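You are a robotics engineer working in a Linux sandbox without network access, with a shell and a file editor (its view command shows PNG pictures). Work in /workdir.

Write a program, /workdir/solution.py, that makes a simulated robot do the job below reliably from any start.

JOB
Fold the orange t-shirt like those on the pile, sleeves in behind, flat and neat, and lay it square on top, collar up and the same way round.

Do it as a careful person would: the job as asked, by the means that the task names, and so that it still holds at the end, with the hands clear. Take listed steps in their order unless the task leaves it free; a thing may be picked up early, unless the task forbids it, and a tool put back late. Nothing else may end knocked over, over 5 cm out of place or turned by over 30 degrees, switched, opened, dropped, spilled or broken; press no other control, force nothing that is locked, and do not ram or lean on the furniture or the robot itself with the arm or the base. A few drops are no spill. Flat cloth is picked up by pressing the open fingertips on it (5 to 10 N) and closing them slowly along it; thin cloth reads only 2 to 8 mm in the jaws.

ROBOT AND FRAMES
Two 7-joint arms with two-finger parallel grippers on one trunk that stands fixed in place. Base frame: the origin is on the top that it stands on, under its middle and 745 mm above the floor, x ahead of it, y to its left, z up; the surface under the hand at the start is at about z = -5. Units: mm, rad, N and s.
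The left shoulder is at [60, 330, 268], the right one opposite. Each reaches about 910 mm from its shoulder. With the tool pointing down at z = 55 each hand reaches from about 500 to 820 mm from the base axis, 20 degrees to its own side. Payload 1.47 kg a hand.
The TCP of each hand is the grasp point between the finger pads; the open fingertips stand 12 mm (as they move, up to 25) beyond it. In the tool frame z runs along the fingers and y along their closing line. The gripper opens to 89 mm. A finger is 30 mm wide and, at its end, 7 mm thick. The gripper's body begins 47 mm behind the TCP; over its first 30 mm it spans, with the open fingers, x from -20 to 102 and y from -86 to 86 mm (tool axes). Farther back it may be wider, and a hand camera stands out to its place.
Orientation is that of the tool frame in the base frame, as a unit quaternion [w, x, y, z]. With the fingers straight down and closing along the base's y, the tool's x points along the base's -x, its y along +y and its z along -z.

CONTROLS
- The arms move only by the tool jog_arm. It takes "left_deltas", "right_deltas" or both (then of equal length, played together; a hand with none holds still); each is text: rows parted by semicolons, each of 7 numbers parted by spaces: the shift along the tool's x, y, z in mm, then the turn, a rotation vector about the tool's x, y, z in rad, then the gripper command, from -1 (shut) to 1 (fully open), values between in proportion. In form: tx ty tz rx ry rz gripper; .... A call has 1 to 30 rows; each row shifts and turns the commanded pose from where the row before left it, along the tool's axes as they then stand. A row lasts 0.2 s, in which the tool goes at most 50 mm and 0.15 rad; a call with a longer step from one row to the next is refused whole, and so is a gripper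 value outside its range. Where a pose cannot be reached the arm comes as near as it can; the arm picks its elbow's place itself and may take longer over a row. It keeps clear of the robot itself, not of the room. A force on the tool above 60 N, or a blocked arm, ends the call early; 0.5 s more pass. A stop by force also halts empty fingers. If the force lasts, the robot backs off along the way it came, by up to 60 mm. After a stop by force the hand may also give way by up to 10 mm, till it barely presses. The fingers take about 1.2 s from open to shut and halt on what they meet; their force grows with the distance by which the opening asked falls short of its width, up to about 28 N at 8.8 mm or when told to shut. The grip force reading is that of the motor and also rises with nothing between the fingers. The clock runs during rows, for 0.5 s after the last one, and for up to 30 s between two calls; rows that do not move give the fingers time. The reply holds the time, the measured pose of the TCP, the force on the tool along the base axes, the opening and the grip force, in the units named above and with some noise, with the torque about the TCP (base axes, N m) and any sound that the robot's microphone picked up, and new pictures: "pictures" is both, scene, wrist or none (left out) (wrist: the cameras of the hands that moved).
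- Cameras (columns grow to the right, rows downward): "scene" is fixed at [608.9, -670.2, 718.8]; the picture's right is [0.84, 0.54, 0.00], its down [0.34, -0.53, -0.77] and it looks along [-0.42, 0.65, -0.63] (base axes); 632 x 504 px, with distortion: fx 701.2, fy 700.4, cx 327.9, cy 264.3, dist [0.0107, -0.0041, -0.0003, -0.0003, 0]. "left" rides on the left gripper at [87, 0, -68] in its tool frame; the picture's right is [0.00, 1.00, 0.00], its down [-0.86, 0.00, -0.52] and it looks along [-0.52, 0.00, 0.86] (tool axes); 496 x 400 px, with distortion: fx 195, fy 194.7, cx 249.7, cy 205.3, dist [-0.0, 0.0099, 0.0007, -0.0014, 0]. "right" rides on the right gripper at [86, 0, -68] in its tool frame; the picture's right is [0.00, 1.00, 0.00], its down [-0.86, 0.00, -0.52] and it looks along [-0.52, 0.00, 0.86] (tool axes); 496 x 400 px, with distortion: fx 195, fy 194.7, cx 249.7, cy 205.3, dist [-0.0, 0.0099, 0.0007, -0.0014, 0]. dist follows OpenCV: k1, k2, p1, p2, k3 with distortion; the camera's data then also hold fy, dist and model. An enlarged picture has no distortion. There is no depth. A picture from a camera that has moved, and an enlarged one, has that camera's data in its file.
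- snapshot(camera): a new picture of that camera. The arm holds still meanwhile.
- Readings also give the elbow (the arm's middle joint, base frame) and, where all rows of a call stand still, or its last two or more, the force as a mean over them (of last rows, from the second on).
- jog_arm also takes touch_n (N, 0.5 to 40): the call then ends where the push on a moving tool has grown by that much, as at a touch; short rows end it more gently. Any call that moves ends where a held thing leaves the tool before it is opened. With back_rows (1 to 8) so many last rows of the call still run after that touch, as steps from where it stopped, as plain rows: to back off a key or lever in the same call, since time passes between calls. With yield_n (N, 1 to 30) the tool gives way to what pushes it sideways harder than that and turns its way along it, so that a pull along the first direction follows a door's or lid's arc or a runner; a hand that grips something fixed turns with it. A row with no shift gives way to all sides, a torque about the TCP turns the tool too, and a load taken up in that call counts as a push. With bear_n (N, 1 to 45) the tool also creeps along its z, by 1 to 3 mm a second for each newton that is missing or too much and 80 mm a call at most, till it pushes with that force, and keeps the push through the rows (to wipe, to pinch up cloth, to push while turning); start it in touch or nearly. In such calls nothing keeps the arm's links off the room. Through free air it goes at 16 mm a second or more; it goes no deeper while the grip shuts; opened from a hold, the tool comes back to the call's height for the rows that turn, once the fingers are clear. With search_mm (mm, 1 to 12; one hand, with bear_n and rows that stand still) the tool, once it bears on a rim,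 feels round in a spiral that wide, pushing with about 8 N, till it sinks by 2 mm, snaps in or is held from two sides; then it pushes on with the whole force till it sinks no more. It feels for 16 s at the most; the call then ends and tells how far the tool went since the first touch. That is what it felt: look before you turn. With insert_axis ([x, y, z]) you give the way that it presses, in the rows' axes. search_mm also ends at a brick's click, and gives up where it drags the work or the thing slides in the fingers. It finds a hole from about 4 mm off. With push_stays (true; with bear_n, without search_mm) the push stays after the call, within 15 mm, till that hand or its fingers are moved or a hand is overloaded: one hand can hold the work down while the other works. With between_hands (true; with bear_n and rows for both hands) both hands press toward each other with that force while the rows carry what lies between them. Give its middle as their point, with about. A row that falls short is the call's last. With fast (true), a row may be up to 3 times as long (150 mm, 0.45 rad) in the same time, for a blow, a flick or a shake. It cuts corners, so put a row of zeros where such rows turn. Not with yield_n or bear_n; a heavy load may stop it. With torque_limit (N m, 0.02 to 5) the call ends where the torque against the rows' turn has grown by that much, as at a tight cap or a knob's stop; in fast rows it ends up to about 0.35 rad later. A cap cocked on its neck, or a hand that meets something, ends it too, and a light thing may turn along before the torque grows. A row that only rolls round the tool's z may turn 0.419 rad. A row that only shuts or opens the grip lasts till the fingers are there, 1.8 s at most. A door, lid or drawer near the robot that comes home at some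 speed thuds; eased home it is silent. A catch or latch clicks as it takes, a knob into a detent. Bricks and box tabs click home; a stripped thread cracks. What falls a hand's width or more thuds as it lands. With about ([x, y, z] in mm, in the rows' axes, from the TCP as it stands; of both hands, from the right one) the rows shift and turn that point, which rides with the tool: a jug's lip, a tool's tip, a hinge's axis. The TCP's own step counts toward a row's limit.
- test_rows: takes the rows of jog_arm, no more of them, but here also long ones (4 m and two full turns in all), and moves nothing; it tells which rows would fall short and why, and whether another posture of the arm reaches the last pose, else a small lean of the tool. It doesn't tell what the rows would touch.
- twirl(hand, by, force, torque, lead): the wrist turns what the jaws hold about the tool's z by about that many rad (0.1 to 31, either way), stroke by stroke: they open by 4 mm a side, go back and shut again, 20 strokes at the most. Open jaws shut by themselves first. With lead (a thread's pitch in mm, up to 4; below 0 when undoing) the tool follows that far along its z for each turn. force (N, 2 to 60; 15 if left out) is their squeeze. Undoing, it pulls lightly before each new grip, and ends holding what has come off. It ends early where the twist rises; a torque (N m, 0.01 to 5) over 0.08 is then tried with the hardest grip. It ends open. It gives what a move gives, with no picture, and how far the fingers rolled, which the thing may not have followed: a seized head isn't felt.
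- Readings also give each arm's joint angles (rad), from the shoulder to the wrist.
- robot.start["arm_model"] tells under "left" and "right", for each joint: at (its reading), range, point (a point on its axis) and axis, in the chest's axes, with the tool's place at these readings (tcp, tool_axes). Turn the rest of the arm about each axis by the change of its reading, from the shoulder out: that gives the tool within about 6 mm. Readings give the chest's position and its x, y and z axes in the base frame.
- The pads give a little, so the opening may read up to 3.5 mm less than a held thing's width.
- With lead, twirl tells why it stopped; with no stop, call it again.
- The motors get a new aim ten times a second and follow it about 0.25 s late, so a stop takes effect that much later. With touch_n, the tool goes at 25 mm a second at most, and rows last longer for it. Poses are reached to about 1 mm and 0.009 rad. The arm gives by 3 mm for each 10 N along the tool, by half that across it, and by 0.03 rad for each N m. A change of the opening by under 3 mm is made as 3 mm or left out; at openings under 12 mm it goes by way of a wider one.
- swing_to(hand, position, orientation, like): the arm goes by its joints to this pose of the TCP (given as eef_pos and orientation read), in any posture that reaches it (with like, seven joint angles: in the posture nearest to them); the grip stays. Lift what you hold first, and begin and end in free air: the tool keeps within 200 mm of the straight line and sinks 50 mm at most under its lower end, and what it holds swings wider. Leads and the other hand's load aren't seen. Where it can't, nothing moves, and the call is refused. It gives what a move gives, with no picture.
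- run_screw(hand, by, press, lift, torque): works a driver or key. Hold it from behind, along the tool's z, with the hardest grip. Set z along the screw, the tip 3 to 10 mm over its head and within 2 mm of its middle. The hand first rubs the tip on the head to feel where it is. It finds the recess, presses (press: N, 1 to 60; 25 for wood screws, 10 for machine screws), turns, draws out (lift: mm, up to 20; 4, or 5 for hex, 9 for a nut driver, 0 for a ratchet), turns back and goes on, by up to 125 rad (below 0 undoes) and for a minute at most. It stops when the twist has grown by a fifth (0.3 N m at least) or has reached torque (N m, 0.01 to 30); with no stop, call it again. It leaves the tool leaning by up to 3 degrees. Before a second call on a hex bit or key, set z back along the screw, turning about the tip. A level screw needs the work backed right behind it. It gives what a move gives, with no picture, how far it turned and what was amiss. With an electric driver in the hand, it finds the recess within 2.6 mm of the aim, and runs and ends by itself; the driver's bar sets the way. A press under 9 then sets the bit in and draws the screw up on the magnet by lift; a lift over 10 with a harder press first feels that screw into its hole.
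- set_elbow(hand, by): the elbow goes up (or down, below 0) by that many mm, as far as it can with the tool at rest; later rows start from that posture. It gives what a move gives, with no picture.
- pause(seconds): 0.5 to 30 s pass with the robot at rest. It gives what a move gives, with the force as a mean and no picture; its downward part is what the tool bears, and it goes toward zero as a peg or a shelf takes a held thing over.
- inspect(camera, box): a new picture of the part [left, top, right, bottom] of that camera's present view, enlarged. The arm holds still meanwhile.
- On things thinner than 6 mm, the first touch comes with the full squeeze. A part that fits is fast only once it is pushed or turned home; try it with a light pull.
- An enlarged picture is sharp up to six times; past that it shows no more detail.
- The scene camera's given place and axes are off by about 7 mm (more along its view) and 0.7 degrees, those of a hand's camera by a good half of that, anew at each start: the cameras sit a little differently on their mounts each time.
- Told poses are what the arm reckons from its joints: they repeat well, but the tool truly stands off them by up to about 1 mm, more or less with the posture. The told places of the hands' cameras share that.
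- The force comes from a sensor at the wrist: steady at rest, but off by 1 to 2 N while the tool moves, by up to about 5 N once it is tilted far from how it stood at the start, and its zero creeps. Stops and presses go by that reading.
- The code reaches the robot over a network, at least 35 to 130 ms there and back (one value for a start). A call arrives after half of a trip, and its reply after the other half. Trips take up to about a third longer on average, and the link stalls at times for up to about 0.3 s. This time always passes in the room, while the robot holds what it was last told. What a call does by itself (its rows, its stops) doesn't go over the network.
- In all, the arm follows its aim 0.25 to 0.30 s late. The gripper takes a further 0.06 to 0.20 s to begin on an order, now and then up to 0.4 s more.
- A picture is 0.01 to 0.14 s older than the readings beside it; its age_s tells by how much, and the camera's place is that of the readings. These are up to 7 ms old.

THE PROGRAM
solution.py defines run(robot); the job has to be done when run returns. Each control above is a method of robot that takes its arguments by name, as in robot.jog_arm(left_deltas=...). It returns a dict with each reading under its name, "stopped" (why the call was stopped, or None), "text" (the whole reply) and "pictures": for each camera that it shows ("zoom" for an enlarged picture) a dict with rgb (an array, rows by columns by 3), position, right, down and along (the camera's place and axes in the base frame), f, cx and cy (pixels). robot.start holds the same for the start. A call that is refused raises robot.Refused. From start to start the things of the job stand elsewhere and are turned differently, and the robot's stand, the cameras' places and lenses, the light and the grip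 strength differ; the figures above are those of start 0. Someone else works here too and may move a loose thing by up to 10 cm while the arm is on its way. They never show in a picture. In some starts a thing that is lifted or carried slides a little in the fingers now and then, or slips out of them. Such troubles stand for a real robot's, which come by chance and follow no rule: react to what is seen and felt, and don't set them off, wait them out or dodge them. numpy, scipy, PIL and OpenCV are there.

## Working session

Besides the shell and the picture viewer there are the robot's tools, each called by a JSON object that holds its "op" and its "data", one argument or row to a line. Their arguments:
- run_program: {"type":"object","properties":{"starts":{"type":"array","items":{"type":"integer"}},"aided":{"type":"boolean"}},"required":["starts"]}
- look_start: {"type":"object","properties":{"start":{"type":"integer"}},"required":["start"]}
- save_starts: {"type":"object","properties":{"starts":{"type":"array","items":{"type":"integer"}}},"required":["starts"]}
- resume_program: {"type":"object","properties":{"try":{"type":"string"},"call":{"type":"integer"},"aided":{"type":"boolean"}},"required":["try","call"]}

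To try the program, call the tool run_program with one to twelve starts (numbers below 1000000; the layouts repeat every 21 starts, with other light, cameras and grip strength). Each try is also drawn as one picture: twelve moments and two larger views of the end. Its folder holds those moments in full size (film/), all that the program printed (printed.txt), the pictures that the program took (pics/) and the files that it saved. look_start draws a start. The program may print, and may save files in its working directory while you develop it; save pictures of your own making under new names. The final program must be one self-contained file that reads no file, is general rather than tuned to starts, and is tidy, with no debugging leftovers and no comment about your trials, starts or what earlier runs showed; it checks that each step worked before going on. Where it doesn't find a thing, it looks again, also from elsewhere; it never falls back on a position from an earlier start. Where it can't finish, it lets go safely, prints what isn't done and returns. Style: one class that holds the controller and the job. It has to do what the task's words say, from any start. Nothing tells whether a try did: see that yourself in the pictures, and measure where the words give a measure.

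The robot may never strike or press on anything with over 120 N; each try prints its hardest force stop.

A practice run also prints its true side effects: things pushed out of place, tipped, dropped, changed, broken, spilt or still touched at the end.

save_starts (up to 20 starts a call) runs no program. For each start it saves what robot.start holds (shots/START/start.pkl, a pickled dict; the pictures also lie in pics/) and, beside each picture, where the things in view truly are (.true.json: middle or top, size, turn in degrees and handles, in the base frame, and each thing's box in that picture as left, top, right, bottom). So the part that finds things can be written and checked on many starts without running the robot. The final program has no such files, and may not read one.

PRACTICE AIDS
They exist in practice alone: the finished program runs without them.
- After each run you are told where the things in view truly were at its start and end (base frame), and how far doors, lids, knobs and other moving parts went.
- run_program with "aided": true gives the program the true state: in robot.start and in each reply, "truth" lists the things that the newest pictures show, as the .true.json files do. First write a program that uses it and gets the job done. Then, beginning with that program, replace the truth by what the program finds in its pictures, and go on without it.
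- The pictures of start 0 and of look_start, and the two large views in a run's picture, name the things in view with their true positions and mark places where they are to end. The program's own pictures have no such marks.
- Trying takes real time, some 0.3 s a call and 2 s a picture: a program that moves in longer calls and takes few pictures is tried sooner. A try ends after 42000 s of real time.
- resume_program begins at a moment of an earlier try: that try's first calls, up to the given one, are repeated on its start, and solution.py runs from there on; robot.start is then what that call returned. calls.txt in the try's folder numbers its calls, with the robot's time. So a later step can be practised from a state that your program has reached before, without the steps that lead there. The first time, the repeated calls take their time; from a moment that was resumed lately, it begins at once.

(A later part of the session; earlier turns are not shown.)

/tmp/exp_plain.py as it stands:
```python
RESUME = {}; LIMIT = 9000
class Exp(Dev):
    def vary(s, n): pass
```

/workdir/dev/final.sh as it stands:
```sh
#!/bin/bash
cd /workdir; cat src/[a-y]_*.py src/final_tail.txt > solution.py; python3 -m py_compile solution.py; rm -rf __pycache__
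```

View /workdir/dev/m.png

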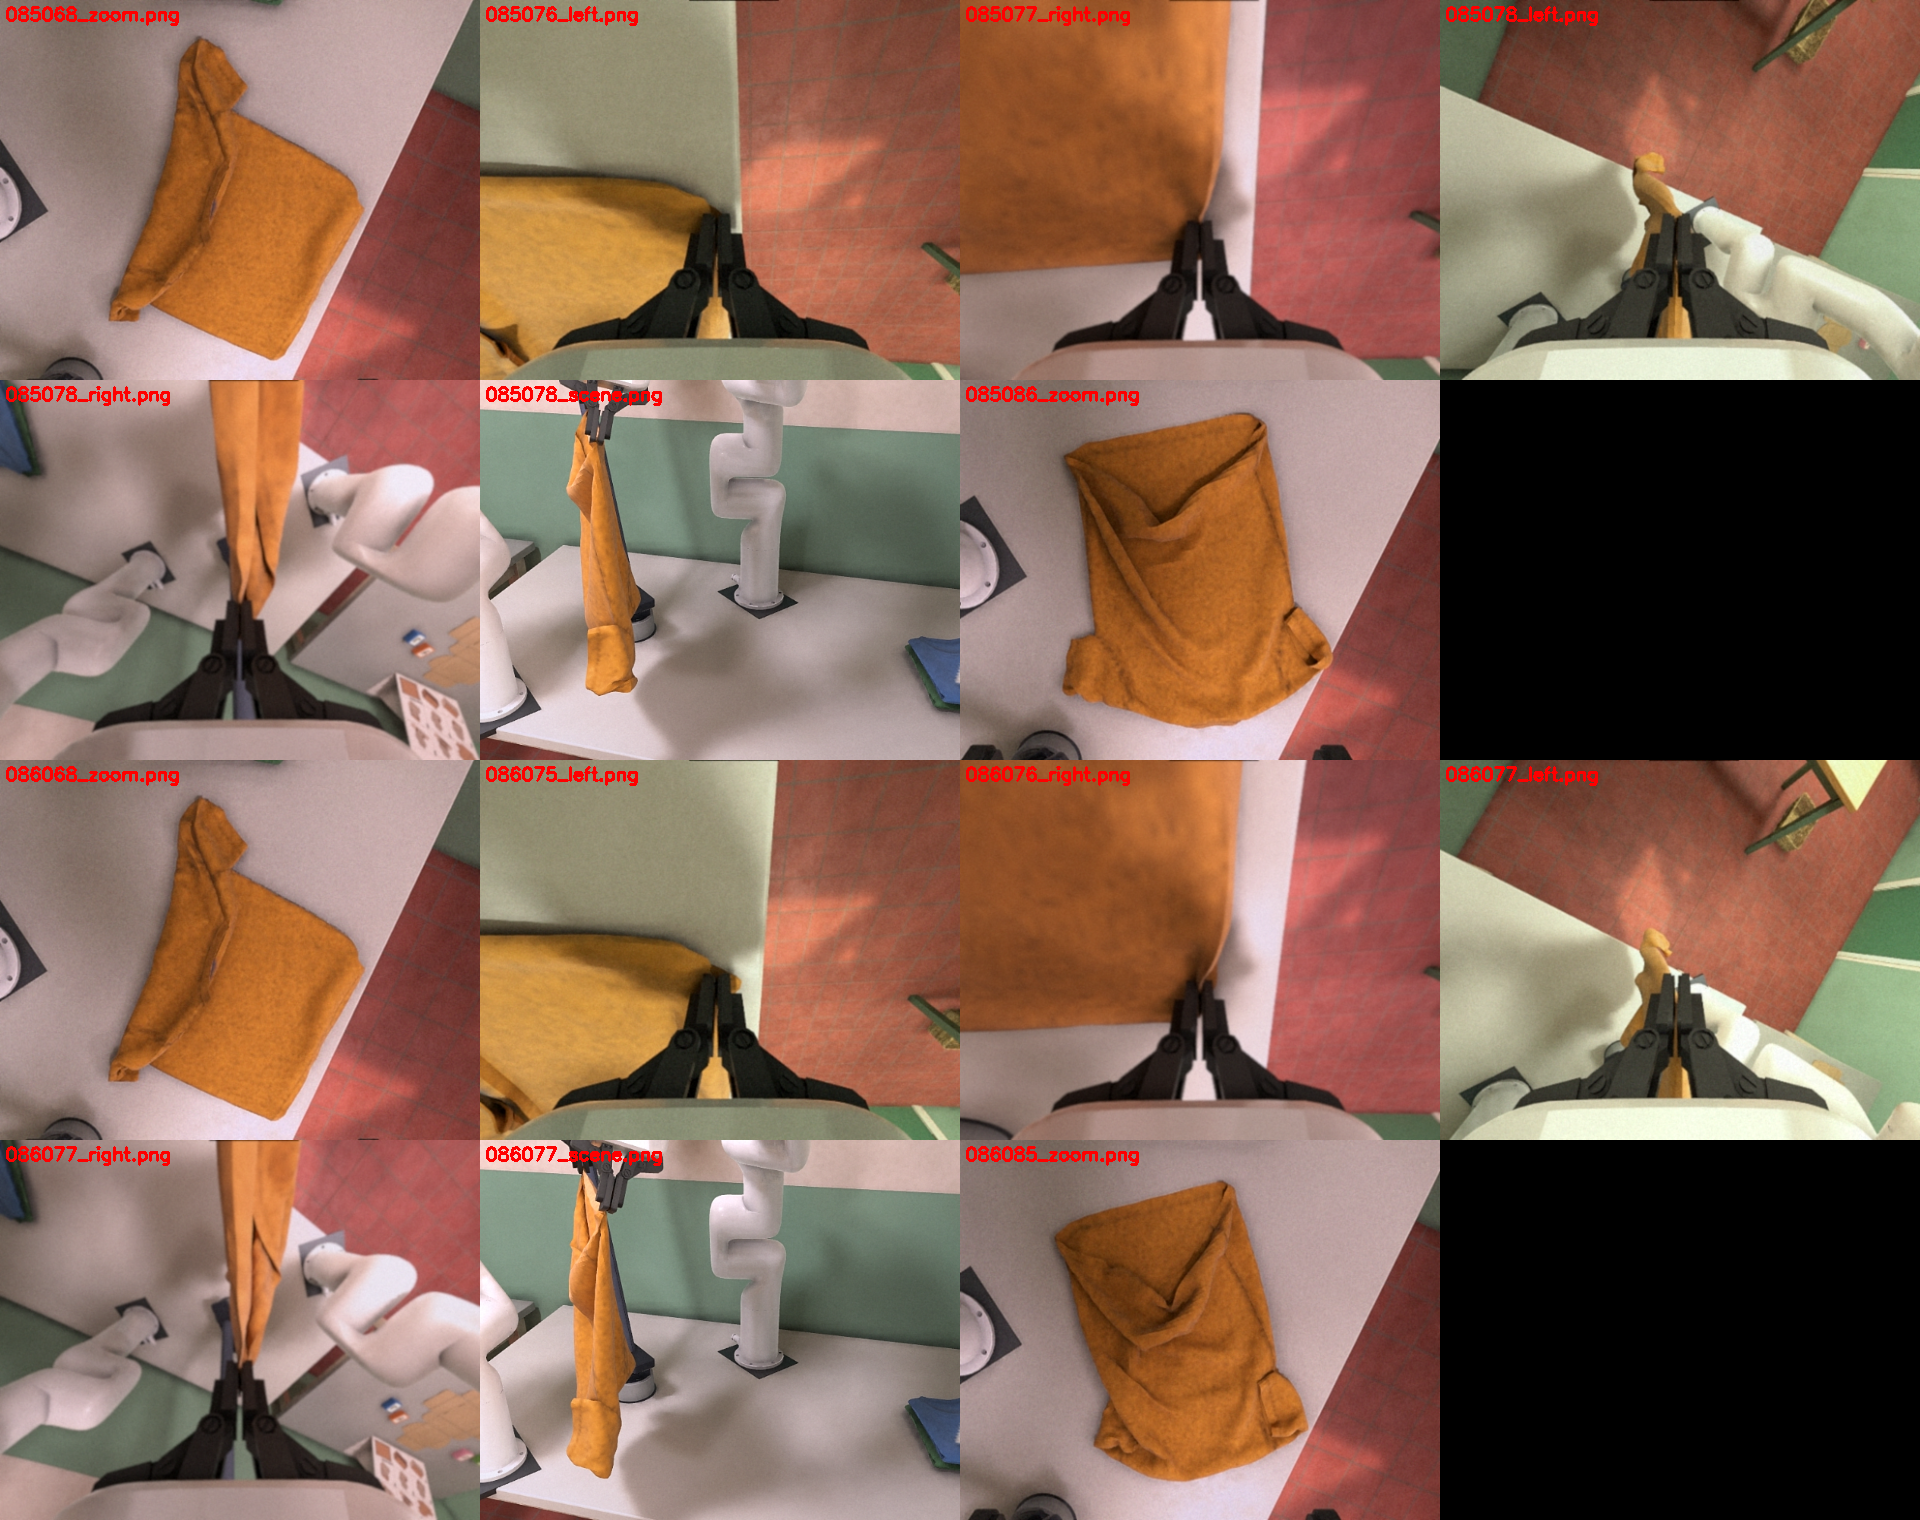

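```bash
cd /workdir && cp /tmp/exp_plain.py dev/exp.py; diff -r src old/src_082 && bash dev/final.sh && cmp solution.py old/final_082.py && wc solution.py && ls && ls runs 2>/dev/null | tail -20
```

```text
 1612 10674 87456 solution.py
dev
old
pics
runs
shots
solution.py
src
start0
081_start63018
082_start84001
082_start84002
082_start84003
082_start84005
082_start84006
082_start84010
082_start84012
082_start84014
082_start84015
082_start84016
082_start84018
082_start84019
083_start84005
084_start84005
085_start84005
086_start84005
piles.pkl
rooms.pkl
x84005_.pkl
```

```bash
cd /workdir && cat src/e_job.py | head -420
```

```text
    def see_shirt(self, places, height=4.0):
        """Looks where the shirt should be, and on until all of it shows. Returns the last map."""
        for _ in range(4):
            cells, warmth = self.look(places, height)
            outline = outline_of(cells, warmth > 0.45)
            if outline is None:
                outline = self.find_shirt(self.survey())
            elif depth_in(cv2.convexHull(places.astype(np.float32)), outline[::5]).min() > -35:
                break
            places = outline + 20 * unit(outline - centroid(outline))
        else:
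            raise RuntimeError("the orange shirt does not come into full view")
        inside = depth_in(outline[::4], cells[::4, ::4].reshape(-1, 2)) > 6
        self.shirt = outline
        self.face_up = np.mean(warmth[::4, ::4].ravel()[inside] < 0.2) * area(outline) > 300
        return cells, warmth

    def find_shirt(self, shots):
        places, warmth = self.warmth(shots, np.array([200, 0]), 900, 10)
        outline = outline_of(places, warmth > 0.4)
        if outline is None:
            raise RuntimeError("no orange shirt is in sight")
        return outline

    def see_pile(self):
        """Measures the pile's top shirt. Its frame heads toward the collar: the curved end, away from the emblem."""
        for _ in range(4):
            places, warmth = self.look(to_base(self.pile, box(self.pile_half + 25)), self.pile_height - 10)
            outline = outline_of(places, warmth < -0.3)
            if outline is None:
                self.find_pile(self.survey())
                continue
            pile, half = fit_box(outline, 0)
            shifted = norm(pile[:2] - self.pile[:2])
            pile, half = fit_box(outline, pile[2] + QUARTER * np.argmax(half))
            points, cells = to_frame(pile, outline), to_frame(pile, places)
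            ends = points[np.abs(points[:, 1]) < 0.7 * half[1], 0]
            emblem = cells[(outside_box(cells, half) < -20) & (warmth > -0.15), 0]
            collar_ahead = np.ptp(ends[ends > 0]) - np.ptp(ends[ends < 0]) > np.mean([0, *emblem])
            self.pile, self.pile_half = pile + (0, 0, 0 if collar_ahead else np.pi), half + 3
            self.pile_shape = to_frame(self.pile, outline)
            if shifted < 30:
                return
        raise RuntimeError("the pile does not come into full view")

    # ---------------------------------------------------------------- planning

    def site_costs(self, frames, footprint, pairs, wanted):
        """What frames cost by their heading, by how a footprint lies in them, and roughly by the hands' reach."""
        middle, frames = centroid(footprint), frames[:, None]
        cost = (5 * np.abs(wrap(frames[..., 2] - wanted)) + 0.02 * norm(to_base(frames, middle) - (380, 0)))[:, 0]
        for share, weight in ((1, 0.08), (0.8, 0.4), (0.5, 1.2)):
            ring = to_base(frames, along_outline(middle + share * (footprint - middle), 45))
            cost += (weight * cramp(self.on_table(ring) / 2 + 12) + 0.3 * cramp(self.to_things(ring))).sum(1)
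        for pair in pairs:
            spots = to_base(frames, pair)
            reaches = norm(spots - self.shoulder[:, None, None, :2])
            left, right = cramp(np.minimum((reaches - 170) / 2, (820 - reaches) / 4))
            to_walls = np.min(self.walls[:, 2] - spots @ self.walls[:, :2].T, axis=2, initial=1e3)
            cost += np.minimum(left + right[:, ::-1], right + left[:, ::-1])[:, 0] / 2
            cost += cramp(np.minimum(to_walls - 60, norm(spots) - 85)).sum(1) / 2
        return cost

    def site(self, footprint, pairs, tests, wanted, known=()):
        """The cost and the frame of the place where a footprint lies freely and the arms have room for their jobs.

        The footprint and the pairs of places that the hands must reach together are given in that frame, which
        should head as wanted. Each test tells what one of the jobs costs in each of several frames.
        """
        frames = mesh(np.arange(0, 700, 30.0), np.arange(-540, 541, 30.0), np.arange(32) * np.pi / 16).reshape(-1, 3)
        found = [(np.inf, None)]
        for count, spacing in ((30, 90), (90, 60), (40, 25), (40, 18), (30, 12), (30, 8), (30, 5)):
            if spacing < 50:
                leaders = np.repeat([frame for _, frame in found[:spacing // 3]], 30, axis=0)
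                frames = leaders + self.random.normal(0, spacing, leaders.shape) * (1.3, 1.3, 0.006)
            rough, spots = self.site_costs(frames, footprint, pairs, wanted), to_base(frames[:, None], np.vstack(pairs))
            batch, known, best = list(known), (), found[0][0]
            rough[rough > best - 5] = np.inf
            if spacing < 50:
                rough += self.random.uniform(0, 60, len(rough))
            while len(batch) < count and np.isfinite(rough).any():
                batch.append(frames[rough.argmin()])
                rough[norm(spots - spots[rough.argmin()]).max(1) < spacing] = np.inf
            frames, batch = frames[rough < 400], np.reshape(batch, (-1, 3))
            cost = self.site_costs(batch, footprint, pairs, wanted)
            for test in tests:
                if len(batch):
                    cost += test(batch)
                    cost, batch = cost[cost < best + 120], batch[cost < best + 120]
            found = sorted([*found, *zip(cost, batch)], key=lambda option: option[0])
        return found[0]

    def crease(self):
        """How far from the shirt's middle its sides are folded in; it spreads a little once it is doubled."""
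        return self.pile_half[1] - 8

    def shape(self, folds):
        """The outline that the shirt should have after so many folds, in the frame of its hem."""
        if folds == 3:
            return along_outline(box((LENGTH / 4, self.pile_half[1])) + (LENGTH / 4 - 20, 0), 4)
        outline = along_outline(SHIRT, 4)
        for side in SIDES[:folds]:
            outline = along_outline(outline[side * outline[:, 1] < self.crease() + 2], 4)
        return outline

    def next_fold(self, folds, outline, frame):
        """The job that makes the next fold in a shirt that has some outline in the frame of its hem."""
        if folds == 2:
            return placed(frame, fold_down(outline))
        places = to_base(frame, outline)
        places -= np.maximum(places @ self.edges[:, :2].T - self.edges[:, 2] + 14, 0) @ self.edges[:, :2]
        return placed(frame, fold_side(to_frame(frame, places), SIDES[folds] * self.crease()))

    def trial(self, job, leeway):
        """The test for a site that plans a job, which is given as a function of the frame."""
        return lambda frames: [plan[0] for plan in self.assign([self.footed(job(frame)) for frame in frames], leeway)]

    def folding_site(self, arrival, departure, known=()):
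        """The cost and the frame of the best place to fold the shirt.

        Arrival gives the job that lays it in a frame, and departure is the test for what follows the folding.
        """
        def margins(frames):
            room = self.on_table(to_base(frames[:, None], SHIRT[[0, -1, 3, -4, 5, -6]]))
            past_hem = self.to_things(to_base(frames[:, None], PAST_HEM))
            return 3 * cramp(room + (15, 15, 55, 55, 30, 30)).sum(1) + 2 * cramp(past_hem + 15).sum(1)

        folds = [self.trial(partial(self.next_fold, count, self.shape(count)), 0.8) for count in range(3)]
        pairs = [CORNERS, CORNERS + (LENGTH + 50, 0), np.array([HEM, SLEEVE]), np.array([HEM, SLEEVE]) * (1, -1)]
        tests = [margins, self.trial(arrival, 1.0), *folds, departure]
        return self.site(SHIRT * (1.05, 1), pairs, tests, self.pile[2] + np.pi, known)

    def staging_site(self, footprint, pair, arrival, onward, known=()):
        """The cost and the frame of the best place to lay the shirt face up, to be turned over onto the onward site."""
        tests = [arrival, self.trial(lambda frame: hang_by_hem(frame, to_base(frame, CORNERS), onward, True), 0.7)]
        return self.site(footprint, [CORNERS, pair], tests, onward[2] + np.pi, known)

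    def floor(self, frame):
        """The height on which the folded shirt lies in a frame."""
        return (self.pile_height + 2) * self.on_pile(frame[:2])

    def with_pile(self, frame):
        """A copy of the controller, to plan as if the pile stood in some frame."""
        planner = copy.copy(self)
        planner.pile = frame
        return planner

    def plan_push(self, start, goal):
        beyond = goal + np.r_[25 * unit(goal[:2] - start[:2]), 0]
        return self.with_pile(beyond).assign([push(self.pile_half, start, goal)], 1.0, 0.02)[0]

    def landing_cost(self, frame):
        """What it costs to lay the shirt on the pile in a frame or, once it lies there, to take it up again."""
        planner, edges, top = self.with_pile(frame), sides_of(self.pile_shape), self.pile_height
        if self.stacked():
            return planner.assign([placed(frame, pick_up(edges, top, top + LIFT))], 0.3, 0.05)[0][0]
        job = placed(frame, set_down(edges, top))
        return min(planner.assign([job], leeway, 0.05)[0][0] + cost for leeway, cost in LEEWAYS)

    def berths(self):
        """The pile's frame and those to which it can be slid, and what it costs to lay the shirt on it in each."""
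        frames, costs = [self.pile], [0]
        for side, skew, length in itertools.product(range(4), (0, -0.2, 0.2), range(50, 251, 50)):
            goal = np.r_[to_base(self.pile, length * toward(side * QUARTER + skew)), self.pile[2]]
            swept = to_base(np.linspace(self.pile, goal, 6)[1:, None], self.pile_shape[::10]).reshape(-1, 2)
            to_shirt = np.inf if self.stacked() else -depth_in(self.shirt, swept).max()
            room = min(self.to_stands(swept).min(), self.on_table(swept).min() + 10, to_shirt - 15)
            if room < 8:
                continue
            there, back = self.plan_push(self.pile, goal), self.plan_push(goal, self.pile)
            if min(there[1], back[1]) > 3:
                frames.append(goal)
                costs.append(35 + 0.2 * length + 50 * abs(skew) + 1.5 * (there[0] + back[0]) + 2 * cramp(room))
        return np.array(frames), np.add(costs, [3 * self.landing_cost(frame) for frame in frames])

    def departure(self, frames):
        """What it costs to get the shirt onto the pile from each of some frames in which it is folded."""
        packets = np.c_[to_base(frames, centroid(self.shape(3))), frames[:, 2] + np.pi]
        return np.minimum([plan[0] for plan in self.carries(packets, along_outline(box(self.pile_half), 10))], 120)

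    def carries(self, packets, outline, bias=0.0, leeway=2):
        """For each of some frames, the plan to carry a folded shirt of some outline from there onto the pile.

        The shirt goes round the arms' stands, and turns by the angle that is nearest to a bias.
        """
        edges, top, jobs = sides_of(outline), self.floor(self.pile), []
        for packet in packets:
            goal = np.r_[self.pile[:2], wrap(self.pile[2], packet[2] + bias)]
            jobs.append(carry(placed(packet, pick_up(edges, self.floor(packet), top + LIFT)),
                              placed(goal, set_down(edges, top))))
            aloft = jobs[-1][len(SCOOP) + 1:][:4]
            off = aloft[..., :2].mean(1, keepdims=True) - self.shoulder[:, :2]
            beyond = np.sqrt(np.maximum(330 ** 2 - off[..., 1] ** 2, 120 ** 2)) - off[..., 0]
            aloft[..., 0] += beyond.max(1, initial=0, keepdims=True)
        return self.assign(jobs, np.clip(np.arange(len(jobs[0])) * 0.6 - 2.4, 0.3, leeway), 0.05)

    def best_carry(self, packet, outline):
        """The best plan to carry the folded shirt onto the pile.

        A hand that dips the collar comes down steeper, so as not to crush it, and stops short, as its side slides on.
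        """
        plans = [(cost + extra, room, tracks) for (leeway, extra), bias in itertools.product(LEEWAYS, (1, -1))
                 for cost, room, tracks in self.carries([packet], outline, bias, leeway)]
        plan, ahead = min(plans, key=lambda plan: plan[0]), toward(self.pile[2])
        for hand, track in plan[2].items():
            dip = min(self.lean(hand, track[-5])[4:6] @ ahead, 0)
            track[-8:, :2] += np.outer((-90, -90, 10, 60, 60, 60, 60, 60), dip * ahead)
        return plan

    def best_drag(self, packet, outline):
        """The best drag to where both hands get at the folded shirt: its cost with the carry's, its plan and goal."""
        jobs, goals, costs = [], [], []
        for angle, length, turn in itertools.product((np.pi, QUARTER, -QUARTER), (60, 120, 180, 240), (0, -0.3, 0.3)):
            edge = edge_of(outline, angle)
            shift = length * toward(angle + turn / 2) + turned(edge[:2], turn) - edge[:2]
            goals.append(np.r_[to_base(packet, shift), packet[2] + turn])
            jobs.append(drag(edge, packet, goals[-1]))
            swept = to_base(np.linspace(packet, goals[-1], 4)[1:, None], outline[::10])
            room = min(self.to_things(swept).min() + 15, self.on_table(swept).min() + 25)
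            costs.append(3 * cramp(room) + 0.05 * length + 25 * (angle != np.pi) + 6000 * abs(turn) / length)
        plans = self.assign(jobs, 0.3)
        costs = np.add(costs, [plan[0] for plan in plans])
        likely = np.argsort(costs + [plan[0] / 2 for plan in self.carries(goals, outline)])[:5]
        cost, best = min((costs[option] + self.best_carry(goals[option], outline)[0], option) for option in likely)
        return cost, plans[best], goals[best]

    # ---------------------------------------------------------------- handling cloth

    def on_pile(self, place):
        return self.to_pile(place) < -10

    def stacked(self):
        """Whether the shirt, as last seen, lies on the pile."""
        return self.on_pile(centroid(self.shirt))

    def footed(self, job):
        """A job that begins with a pinch, the pinch raised where the cloth lies on the pile."""
        job[:3, :, 2] += self.pile_height * self.on_pile(job[0, :, :2])
        return job

    def reach_for(self, plan):
        """Brings the hands over the places where a plan begins. Returns their tracks."""
        _, room, tracks = plan
        if room < -8:
            raise RuntimeError("the arms have no room for the next step")
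        self.approach(tracks)
        self.under_way = tracks
        return tracks

    def take_hold(self, job, leeway, thickness=THIN):
        """Pinches some thickness of cloth where a job begins. Returns the rest of each hand's track."""
        tracks = self.reach_for(self.assign([self.footed(job)], leeway)[0])
        empty = list(tracks)
        for wider, least in ((0, thickness), (12, thickness), (26, THIN)):
            spots = {hand: tracks[hand][1] + way((0, 0), 0, 0, opening=wider) for hand in empty}
            self.move({hand: [raised(spot, spot[2] + 25), spot] for hand, spot in spots.items()}, step=30)
            self.move({hand: shutting(spot, tracks[hand][2, :2]) for hand, spot in spots.items()}, bear_n=7)
            empty = [hand for hand in tracks if not self.holds(hand, least)]
            if not empty:
                return {hand: track[2:] for hand, track in tracks.items()}
            self.move({hand: [opened(self.state[hand], 26)] for hand in empty})
        raise RuntimeError("the fingers did not catch the cloth")

    def holds(self, hand, least=THIN):
        return least < self.read(hand, "opening") < 18

    def let_go(self):
        """Lays what the hands hold back by the way that they came, opens them and lifts them clear."""
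        def try_move(tracks):
            try:
                self.move(tracks)
            except RuntimeError as trouble:
                print(f"While letting go: {trouble}.")

        if any(self.holds(hand) for hand in self.under_way):
            ways = {hand: subdivide(track[2:], 4) for hand, track in self.under_way.items()}
            nearest = np.argmin(sum(norm(ways[hand][:, :3] - self.state[hand][:3]) for hand in ways))
            try_move({hand: opened(ways[hand][max(nearest - 1, 0)::-1], self.state[hand][6]) for hand in ways})
        self.under_way = {}
        try_move({hand: [opened(state, max(state[6], 40))] for hand, state in enumerate(self.state)})
        try_move({hand: [raised(state, HOVER + self.pile_height)] for hand, state in enumerate(self.state)})
        # An arm that can't rise straight is folded or stretched too far.
        for hand, outward in itertools.product(HANDS, (0, 60, -60)):
            if self.state[hand][2] < HOVER:
                aside = way(outward * toward(self.azimuth(hand, self.state[hand])), 0, 0)
                try_move({hand: [raised(self.state[hand] + aside, HOVER + self.pile_height)]})

    def attempt(self, step, *arguments):
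        """Runs a step, and lets go safely if it fails. Tells whether it went through."""
        try:
            step(*arguments)
            return True
        except RuntimeError as trouble:
            print(f"Trouble in {step.__name__}: {trouble}.")
            self.let_go()
            return False

    # ---------------------------------------------------------------- the job

    def get_ready(self):
        """Finds the table, the pile and the shirt, and feels the heights of the first two."""
        shots = self.survey()
        self.read_room(shots)
        self.shirt = self.find_shirt(shots)
        places = mesh(np.arange(200, 600, 25.0), np.arange(-400, 401, 25.0)).reshape(-1, 2)
        free = np.min([self.on_table(places), self.to_things(places), -depth_in(self.shirt, places)], axis=0)
        level = self.touch(places[np.argmax(np.minimum(free, 130) - 0.1 * norm(places - (400, 0)))], 60, -25)
        self.table_z += level
        self.state = [self.read_state(hand) for hand in HANDS]
        self.read_room(shots)
        self.pile_height = self.touch(self.pile[:2], 90, 10)
        self.see_pile()
        self.way_back = [self.pile]

    def slide_pile(self, goal):
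        """Pushes the pile to a frame, unless it stands there. Each push goes nearly square to one of its sides."""
        for _ in range(5):
            start, load, stacked = self.pile, to_frame(self.pile, self.shirt), self.stacked()
            shift = to_frame(start, goal[:2])
            length = np.abs(shift).max()
            if length < 20:
                return
            shift = np.where(np.abs(shift) < length, np.clip(shift, -length / 4, length / 4), shift)
            turn = np.clip(wrap(goal[2] - start[2]), -length / 500, length / 500)
            end = np.r_[to_base(start, shift), start[2] + turn]
            (hand, track), = self.reach_for(self.plan_push(start, end)).items()
            self.move({hand: self.kept_clear(hand, track[1:])}, step=20)
            self.pile = end
            if stacked:
                self.see_shirt(to_base(end, load), self.floor(end) + 10)
                guess = end + np.r_[centroid(self.shirt) - to_base(end, centroid(load)), 0]
                self.pile = fit_points(load, self.shirt, guess)
            else:
                self.see_pile()
        raise RuntimeError("the pile does not slide to where it should stand")

    def slide_aside(self, berth):
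        """Slides the pile to another frame, and notes from where, to slide it back in the end."""
        if norm(berth - self.pile) > 1:
            self.way_back.append(self.pile)
            self.slide_pile(berth)

    def make_room(self):
        """Slides the pile along if it leaves too little room for folding, or if a hand can't reach it."""
        def crowding(frames):
            room = outside_box(to_frame(berths[:, None, None], to_base(frames[:, None], needed)), self.pile_half)
            return costs[:, None] + cramp(room - 20).sum(2)

        needed = np.vstack([along_outline(SHIRT, 45), SHIRT * (0.5, 0.3) + (100, 0), PAST_HEM])
        berths, costs = self.berths()
        bare_table = self.with_pile(self.pile + (1e4, 0, 0))
        _, site = bare_table.folding_site(lay_by_hem, lambda frames: crowding(frames).min(0))
        self.slide_aside(berths[crowding(site[None]).argmin()])

    def lies_as(self, folds, slack=32):
        """Whether the shirt, as last seen, has the outline of one with so many folds. If so, its frame is kept."""
        shape = self.shape(folds)
        body = shape[np.abs(shape[:, 1]) < HEM[1] + 3]
        guess = self.frame + np.r_[centroid(self.shirt) - to_base(self.frame, centroid(shape)), 0]
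        frame = fit_points(body[self.on_table(to_base(guess, body)) > 15], self.shirt, guess)
        body = to_base(frame, body)
        missing = -depth_in(self.shirt, body[self.on_table(body) > 5]).min()
        surplus = -depth_in(shape, to_frame(frame, self.shirt[::2])).min()
        if missing > slack or surplus > (28, 65, 65, 30)[folds]:
            return False
        self.frame = frame
        return True

    def ready_to_fold(self):
        """Whether the flat shirt lies on its face, where the arms have room for all the folds."""
        plans = (self.assign([self.next_fold(folds, self.shape(folds), self.frame)], 0.8)[0] for folds in range(3))
        return not self.face_up and all(room > -5 for _, room, _ in plans)

    def lies_smooth(self):
        """Whether the flat shirt shows its full width and both sleeves, and so hides no pleat."""
        return self.lies_as(0, 22) and np.outer(SIDES, to_frame(self.frame, self.shirt)[:, 1]).max(1).min() > 175

    def best_tip(self):
        """The place and the inward heading of the shirt's most jutting tip that a hand gets at."""
        middle, tips = centroid(self.shirt), corners_of(self.shirt)
        inward = heading(middle - tips)
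        spots = tips + np.where(self.to_pile(tips) < 15, 45, 12)[:, None] * toward(inward)
        plans = self.assign([self.footed(np.array(pinch(*grip, 28))[:, None]) for grip in zip(spots, inward)], 2.5)
        best = np.argmax(norm(tips - middle) - [cramp(plan[1] + 15) for plan in plans])
        return spots[best], inward[best]

    def trail_out(self, site):
        """Draws the heap out by a tip. Returns its two ends, the one that was held first."""
        (spot, inward), ends = self.best_tip(), np.array([(440, 0), (10, 0)])
        tests = [self.trial(lambda frame: hang_by_ends(to_base(frame, ends), SHORT_DRAW, site), 2.0),
                 self.trial(partial(trail, spot, inward), 2.5)]
        footprint = np.array([(-20, 0), (40, 100), (300, 70), (480, 0), (300, -70), (40, -100)])
        _, lane = self.site(footprint, [ends], tests, site[2] + QUARTER)
        self.move(self.take_hold(trail(spot, inward, lane), 2.5))
        self.see_shirt(to_base(lane, box((250, 140)) + (230, 0)))
        held = outermost(self.shirt, toward(lane[2]))
        return [held, self.shirt[np.argmax(norm(self.shirt - held))]]

    def hang(self, job, leeway, shakes):
        """Lifts the shirt as a job says, shakes it so many times where it hangs highest, and lays it down."""
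        tracks = self.take_hold(job, leeway)
        self.move({hand: track[:-7] for hand, track in tracks.items()})
        if shakes:
            self.move({hand: [track[-8] - way((0, 0), 70, 0), track[-8]] * shakes for hand, track in tracks.items()},
                      step=130, turn=0.38, fast=True)
        self.move({hand: track[-7:] for hand, track in tracks.items()})

    def hanging_site(self, draw, onward, spots=None, known=()):
        """The best place to lay the shirt after it has hung by two spots; if none are given, they lie near it."""
        tips = np.array([(draw + 10, 225), (draw + 10, -225)])
        arrival = self.trial(lambda at: hang_by_ends(to_base(at, tips) if spots is None else spots, draw, at), 2.2)
        if known and arrival(known)[0] < 20:
            return known[0]
        return self.staging_site(box((draw / 2, 190)) + (draw / 2, 0), tips, arrival, onward, known)[1]

    def free_hem(self, onward, ends=None):
        """Hangs the shirt by two ends, if need be those of the heap, and then by others, till the hem falls free."""
        known = []
        if ends is None:
            known = [self.hanging_site(SHORT_DRAW, onward)]
```

```bash
cd /workdir && sed -n '421,800p' src/e_job.py
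```

```text
            ends = self.trail_out(known[0])
        for exchanged in (1, 0, 1, 0, 1):
            draw, shakes = (SHORT_DRAW, 0) if known else (LONG_DRAW, 3)
            spots = np.array([end + 10 * unit(self.shirt[norm(self.shirt - end) < 40].mean(0) - end) for end in ends])
            site, known = self.hanging_site(draw, onward, spots, known), []
            self.hang(hang_by_ends(spots, draw, site), 2.5, shakes)
            self.see_shirt(to_base(site, [(-10, 200), (draw + 50, 260), (draw + 50, -260), (-10, -200)]))
            if hem := find_hem(self.shirt):
                # Laid down by its sleeves, the shirt has its collar flopped over the emblem.
                self.face_up |= np.cos(hem[0][2] - site[2]) > 0.8
                return
            ends = [outermost(self.shirt, toward(site[2] + 1.1 * side)) for side in SIDES]
            ends[exchanged] = outermost(self.shirt, -toward(site[2]))
        raise RuntimeError("the hem does not come free")

    def sound_ends(self):
        """Two ends of a shirt that lies out with a part doubled over: both sleeves, or those of its better side."""
        sleeves = np.array([outermost(self.shirt, toward(self.frame[2] + 1.2 * side)) for side in SIDES])
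        better = np.argmax(norm(sleeves - centroid(self.shirt)))
        if self.random.random() < 0.5:
            sleeves[1 - better] = outermost(self.shirt, toward(self.frame[2] + 2.4 * SIDES[better]))
        return sleeves

    def turn_over(self, hem, onward, onward_cost, leeway):
        """Lifts the shirt by its hem, shakes the sleeves down and lays it out: face down if it can, else face up."""
        cost, flip = np.inf, True
        if self.face_up:
            cost, site = self.folding_site(partial(hang_by_hem, *hem, flip=True), self.departure, [onward])
        if cost > onward_cost + 50:
            arrival = self.trial(partial(hang_by_hem, *hem, flip=not self.face_up), leeway)
            detour, stage = self.staging_site(SHIRT, CORNERS + (LENGTH + 50, 0), arrival, onward)
            if cost > onward_cost + detour + 20:
                site, flip = stage, not self.face_up
        self.hang(hang_by_hem(*hem, site, flip), leeway, 3)
        self.frame = site
        self.see_shirt(to_base(site, SHIRT))

    def spread(self):
        """Brings the shirt to lie flat on its face, and once more if it then lies rumpled.

        Where hanging it by the hem doesn't help, it takes other ends.
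        """
        cost, onward = self.folding_site(lay_by_hem, self.departure)
        self.see_shirt(self.shirt, 8)
        failures = doubled = rumpled = 0
        for _ in range(14):
            hem = failures < 2 and doubled < 2 and find_hem(self.shirt)
            if hem and self.attempt(self.turn_over, hem, onward, cost, 1 + 1.5 * failures):
                failures, doubled = 0, 0 if self.lies_as(0) else doubled + 1 + (area(self.shirt) < 0.85 * area(SHIRT))
                if not doubled and self.ready_to_fold():
                    if rumpled or self.lies_smooth():
                        return
                    rumpled += 1
            elif not hem and self.attempt(self.free_hem, onward, self.sound_ends() if doubled else None):
                failures = doubled = 0
            else:
                failures, doubled = failures + 1 if hem else 0, 0
                self.see_shirt(self.shirt, 8)
        raise RuntimeError("the shirt does not come to lie flat on its face")

    def fold_once(self, job, thickness):
        self.move(self.take_hold(job, 0.8, thickness), step=35)

    def fold(self):
        """Folds both sides in about the collar, tucks in what sticks out, and folds the collar down on the hem."""
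        folds = tucks = 0
        for _ in range(10):
            if folds < 2:
                self.frame[2] += 0.7 * find_collar(to_frame(self.frame, self.shirt)) / LENGTH
            outline, side = to_frame(self.frame, self.shirt), SIDES[folds - 1]
            tip = outline[np.argmax(np.abs(outline[:, 1]))] if folds == 2 else outermost(outline, (0, side))
            if tucks < 2 * folds and abs(tip[1]) > self.crease() + 14:
                job, goal, tucks = placed(self.frame, tuck(tip, np.sign(tip[1]) * self.crease())), folds, tucks + 1
            else:
                job, goal = self.next_fold(folds, outline, self.frame), folds + 1
            goal = goal if self.attempt(self.fold_once, job, THICK if goal == 3 else THIN) else folds
            self.see_shirt(to_base(self.frame, self.shape(goal)), (4, 8, 8, 14)[goal])
            if self.lies_as(folds + 1):
                folds += 1
            elif not self.lies_as(folds):
                break
            if folds == 3:
                return
        raise RuntimeError("a fold did not come out neatly")

    def packet(self):
        """The frame of the folded shirt, heading toward its collar.

        It must be square and of the pile's size, with some slack until it is pulled taut and patted on the pile.
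        """
        packet, half = fit_box(self.shirt, self.frame[2] + np.pi)
        outline = to_frame(packet, self.shirt)
        oversize = np.ptp(outline, axis=0) - np.ptp(self.pile_shape, axis=0) - 4
        jut, lack = outside_box(outline, half).max(), -depth_in(outline, self.pile_shape).min()
        slack = 0 if self.stacked() else 4
        if not self.face_up or max(np.abs(oversize).max() - 21, jut - 15, lack - 24) > slack:
            raise RuntimeError("the folded shirt is out of shape")
        self.frame[2] = packet[2] - np.pi
        return packet

    def shift(self, plan):
        """Scoops the folded shirt up, moves it as planned, and leaves once the fingers have opened."""
        tracks = {hand: self.kept_clear(hand, track, 0.41) for hand, track in self.reach_for(plan).items()}
        self.move({hand: [*subdivide(track[1:4], 4), track[4]] for hand, track in tracks.items()})
        if not all(map(self.holds, tracks)):
            raise RuntimeError("the fingers did not catch the folded shirt")
        self.move({hand: track[5:-3] for hand, track in tracks.items()}, step=32)
        self.command(self.robot.pause, seconds=0.5)
        self.move({hand: track[-3:] for hand, track in tracks.items()}, step=25)

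    def pat(self):
        """Pats the folded shirt flat on the pile."""
        (hand, track), = self.reach_for(self.assign([placed(self.pile, pats(self.pile_height))], 1.0)[0]).items()
        self.move({hand: self.kept_clear(hand, track)}, step=20)

    def see_packet(self, frame):
        """Looks at the folded shirt, which should lie in a frame, and at what shows of the pile under it."""
        cells, warmth = self.see_shirt(to_base(frame, box(self.pile_half + 10)), self.floor(frame) + 10)
        rim = outline_of(cells, (warmth > 0.45) | (warmth < -0.3))
        bare = to_frame(self.pile, rim[depth_in(self.shirt, rim) < -8])
        if self.floor(centroid(self.shirt)) != self.floor(frame):
            self.see_shirt(self.shirt, self.floor(centroid(self.shirt)) + 10)
        elif self.floor(frame) and len(bare) > 30:
            back = fit_points(bare, self.pile_shape, np.zeros(3))
            self.pile = np.r_[to_base(self.pile, to_frame(back, np.zeros(2))), self.pile[2] - back[2]]

    def stack(self):
        """Lays the folded shirt on the pile and pats it flat, and lays it anew while it doesn't lie square."""
        packet = self.packet()
        self.see_pile()
        for patience in range(6):
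            if (not patience or self.stacked()) and self.landing_cost(self.pile) > 35:
                berths, costs = self.berths()
                self.attempt(self.slide_aside, berths[costs.argmin()])
                packet = self.packet()
            outline = to_frame(packet, self.shirt)
            plan, goal = self.best_carry(packet, outline), self.pile
            if (plan[1] < 0 or plan[0] > 50 * (1 + patience)) and not self.stacked():
                cost, detour, stop = self.best_drag(packet, outline)
                if cost < plan[0] or plan[1] < -8:
                    plan, goal = detour, stop
            if self.attempt(self.shift, plan):
                packet, self.frame[2] = goal, goal[2] + np.pi
            self.see_packet(packet)
            if self.stacked() and self.attempt(self.pat):
                self.see_packet(self.pile)
            packet, outline = self.packet(), to_frame(self.pile, self.shirt)
            off = np.abs([extreme(outline, 0) - extreme(self.pile_shape, 0) for extreme in (np.min, np.max)]).max()
            if off < 21 + patience and abs(wrap(packet[2] - self.pile[2])) < 0.15:
                return
        raise RuntimeError("the folded shirt does not come to lie square on the pile")

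    def fold_and_stack(self):
        self.spread()
        self.fold()
        self.stack()

    def do_job(self):
        if not any(self.attempt(self.get_ready) for _ in range(3)):
            print("Not done: the shirt and the pile could not both be found, so nothing is folded.")
            return
        self.attempt(self.make_room)
        stacked = any(self.attempt(self.fold_and_stack) for _ in range(ROUNDS))
        for frame in reversed(self.way_back):
            any(self.attempt(self.slide_pile, frame) for _ in range(2))
        if norm(self.pile[:2] - self.way_back[0][:2]) > 45:
            print("Not done: the pile is not back in its place.")
        if stacked:
            print("The orange shirt lies folded on the pile.")
        else:
            print("Not done: the orange shirt does not lie neatly folded on the pile.")
```

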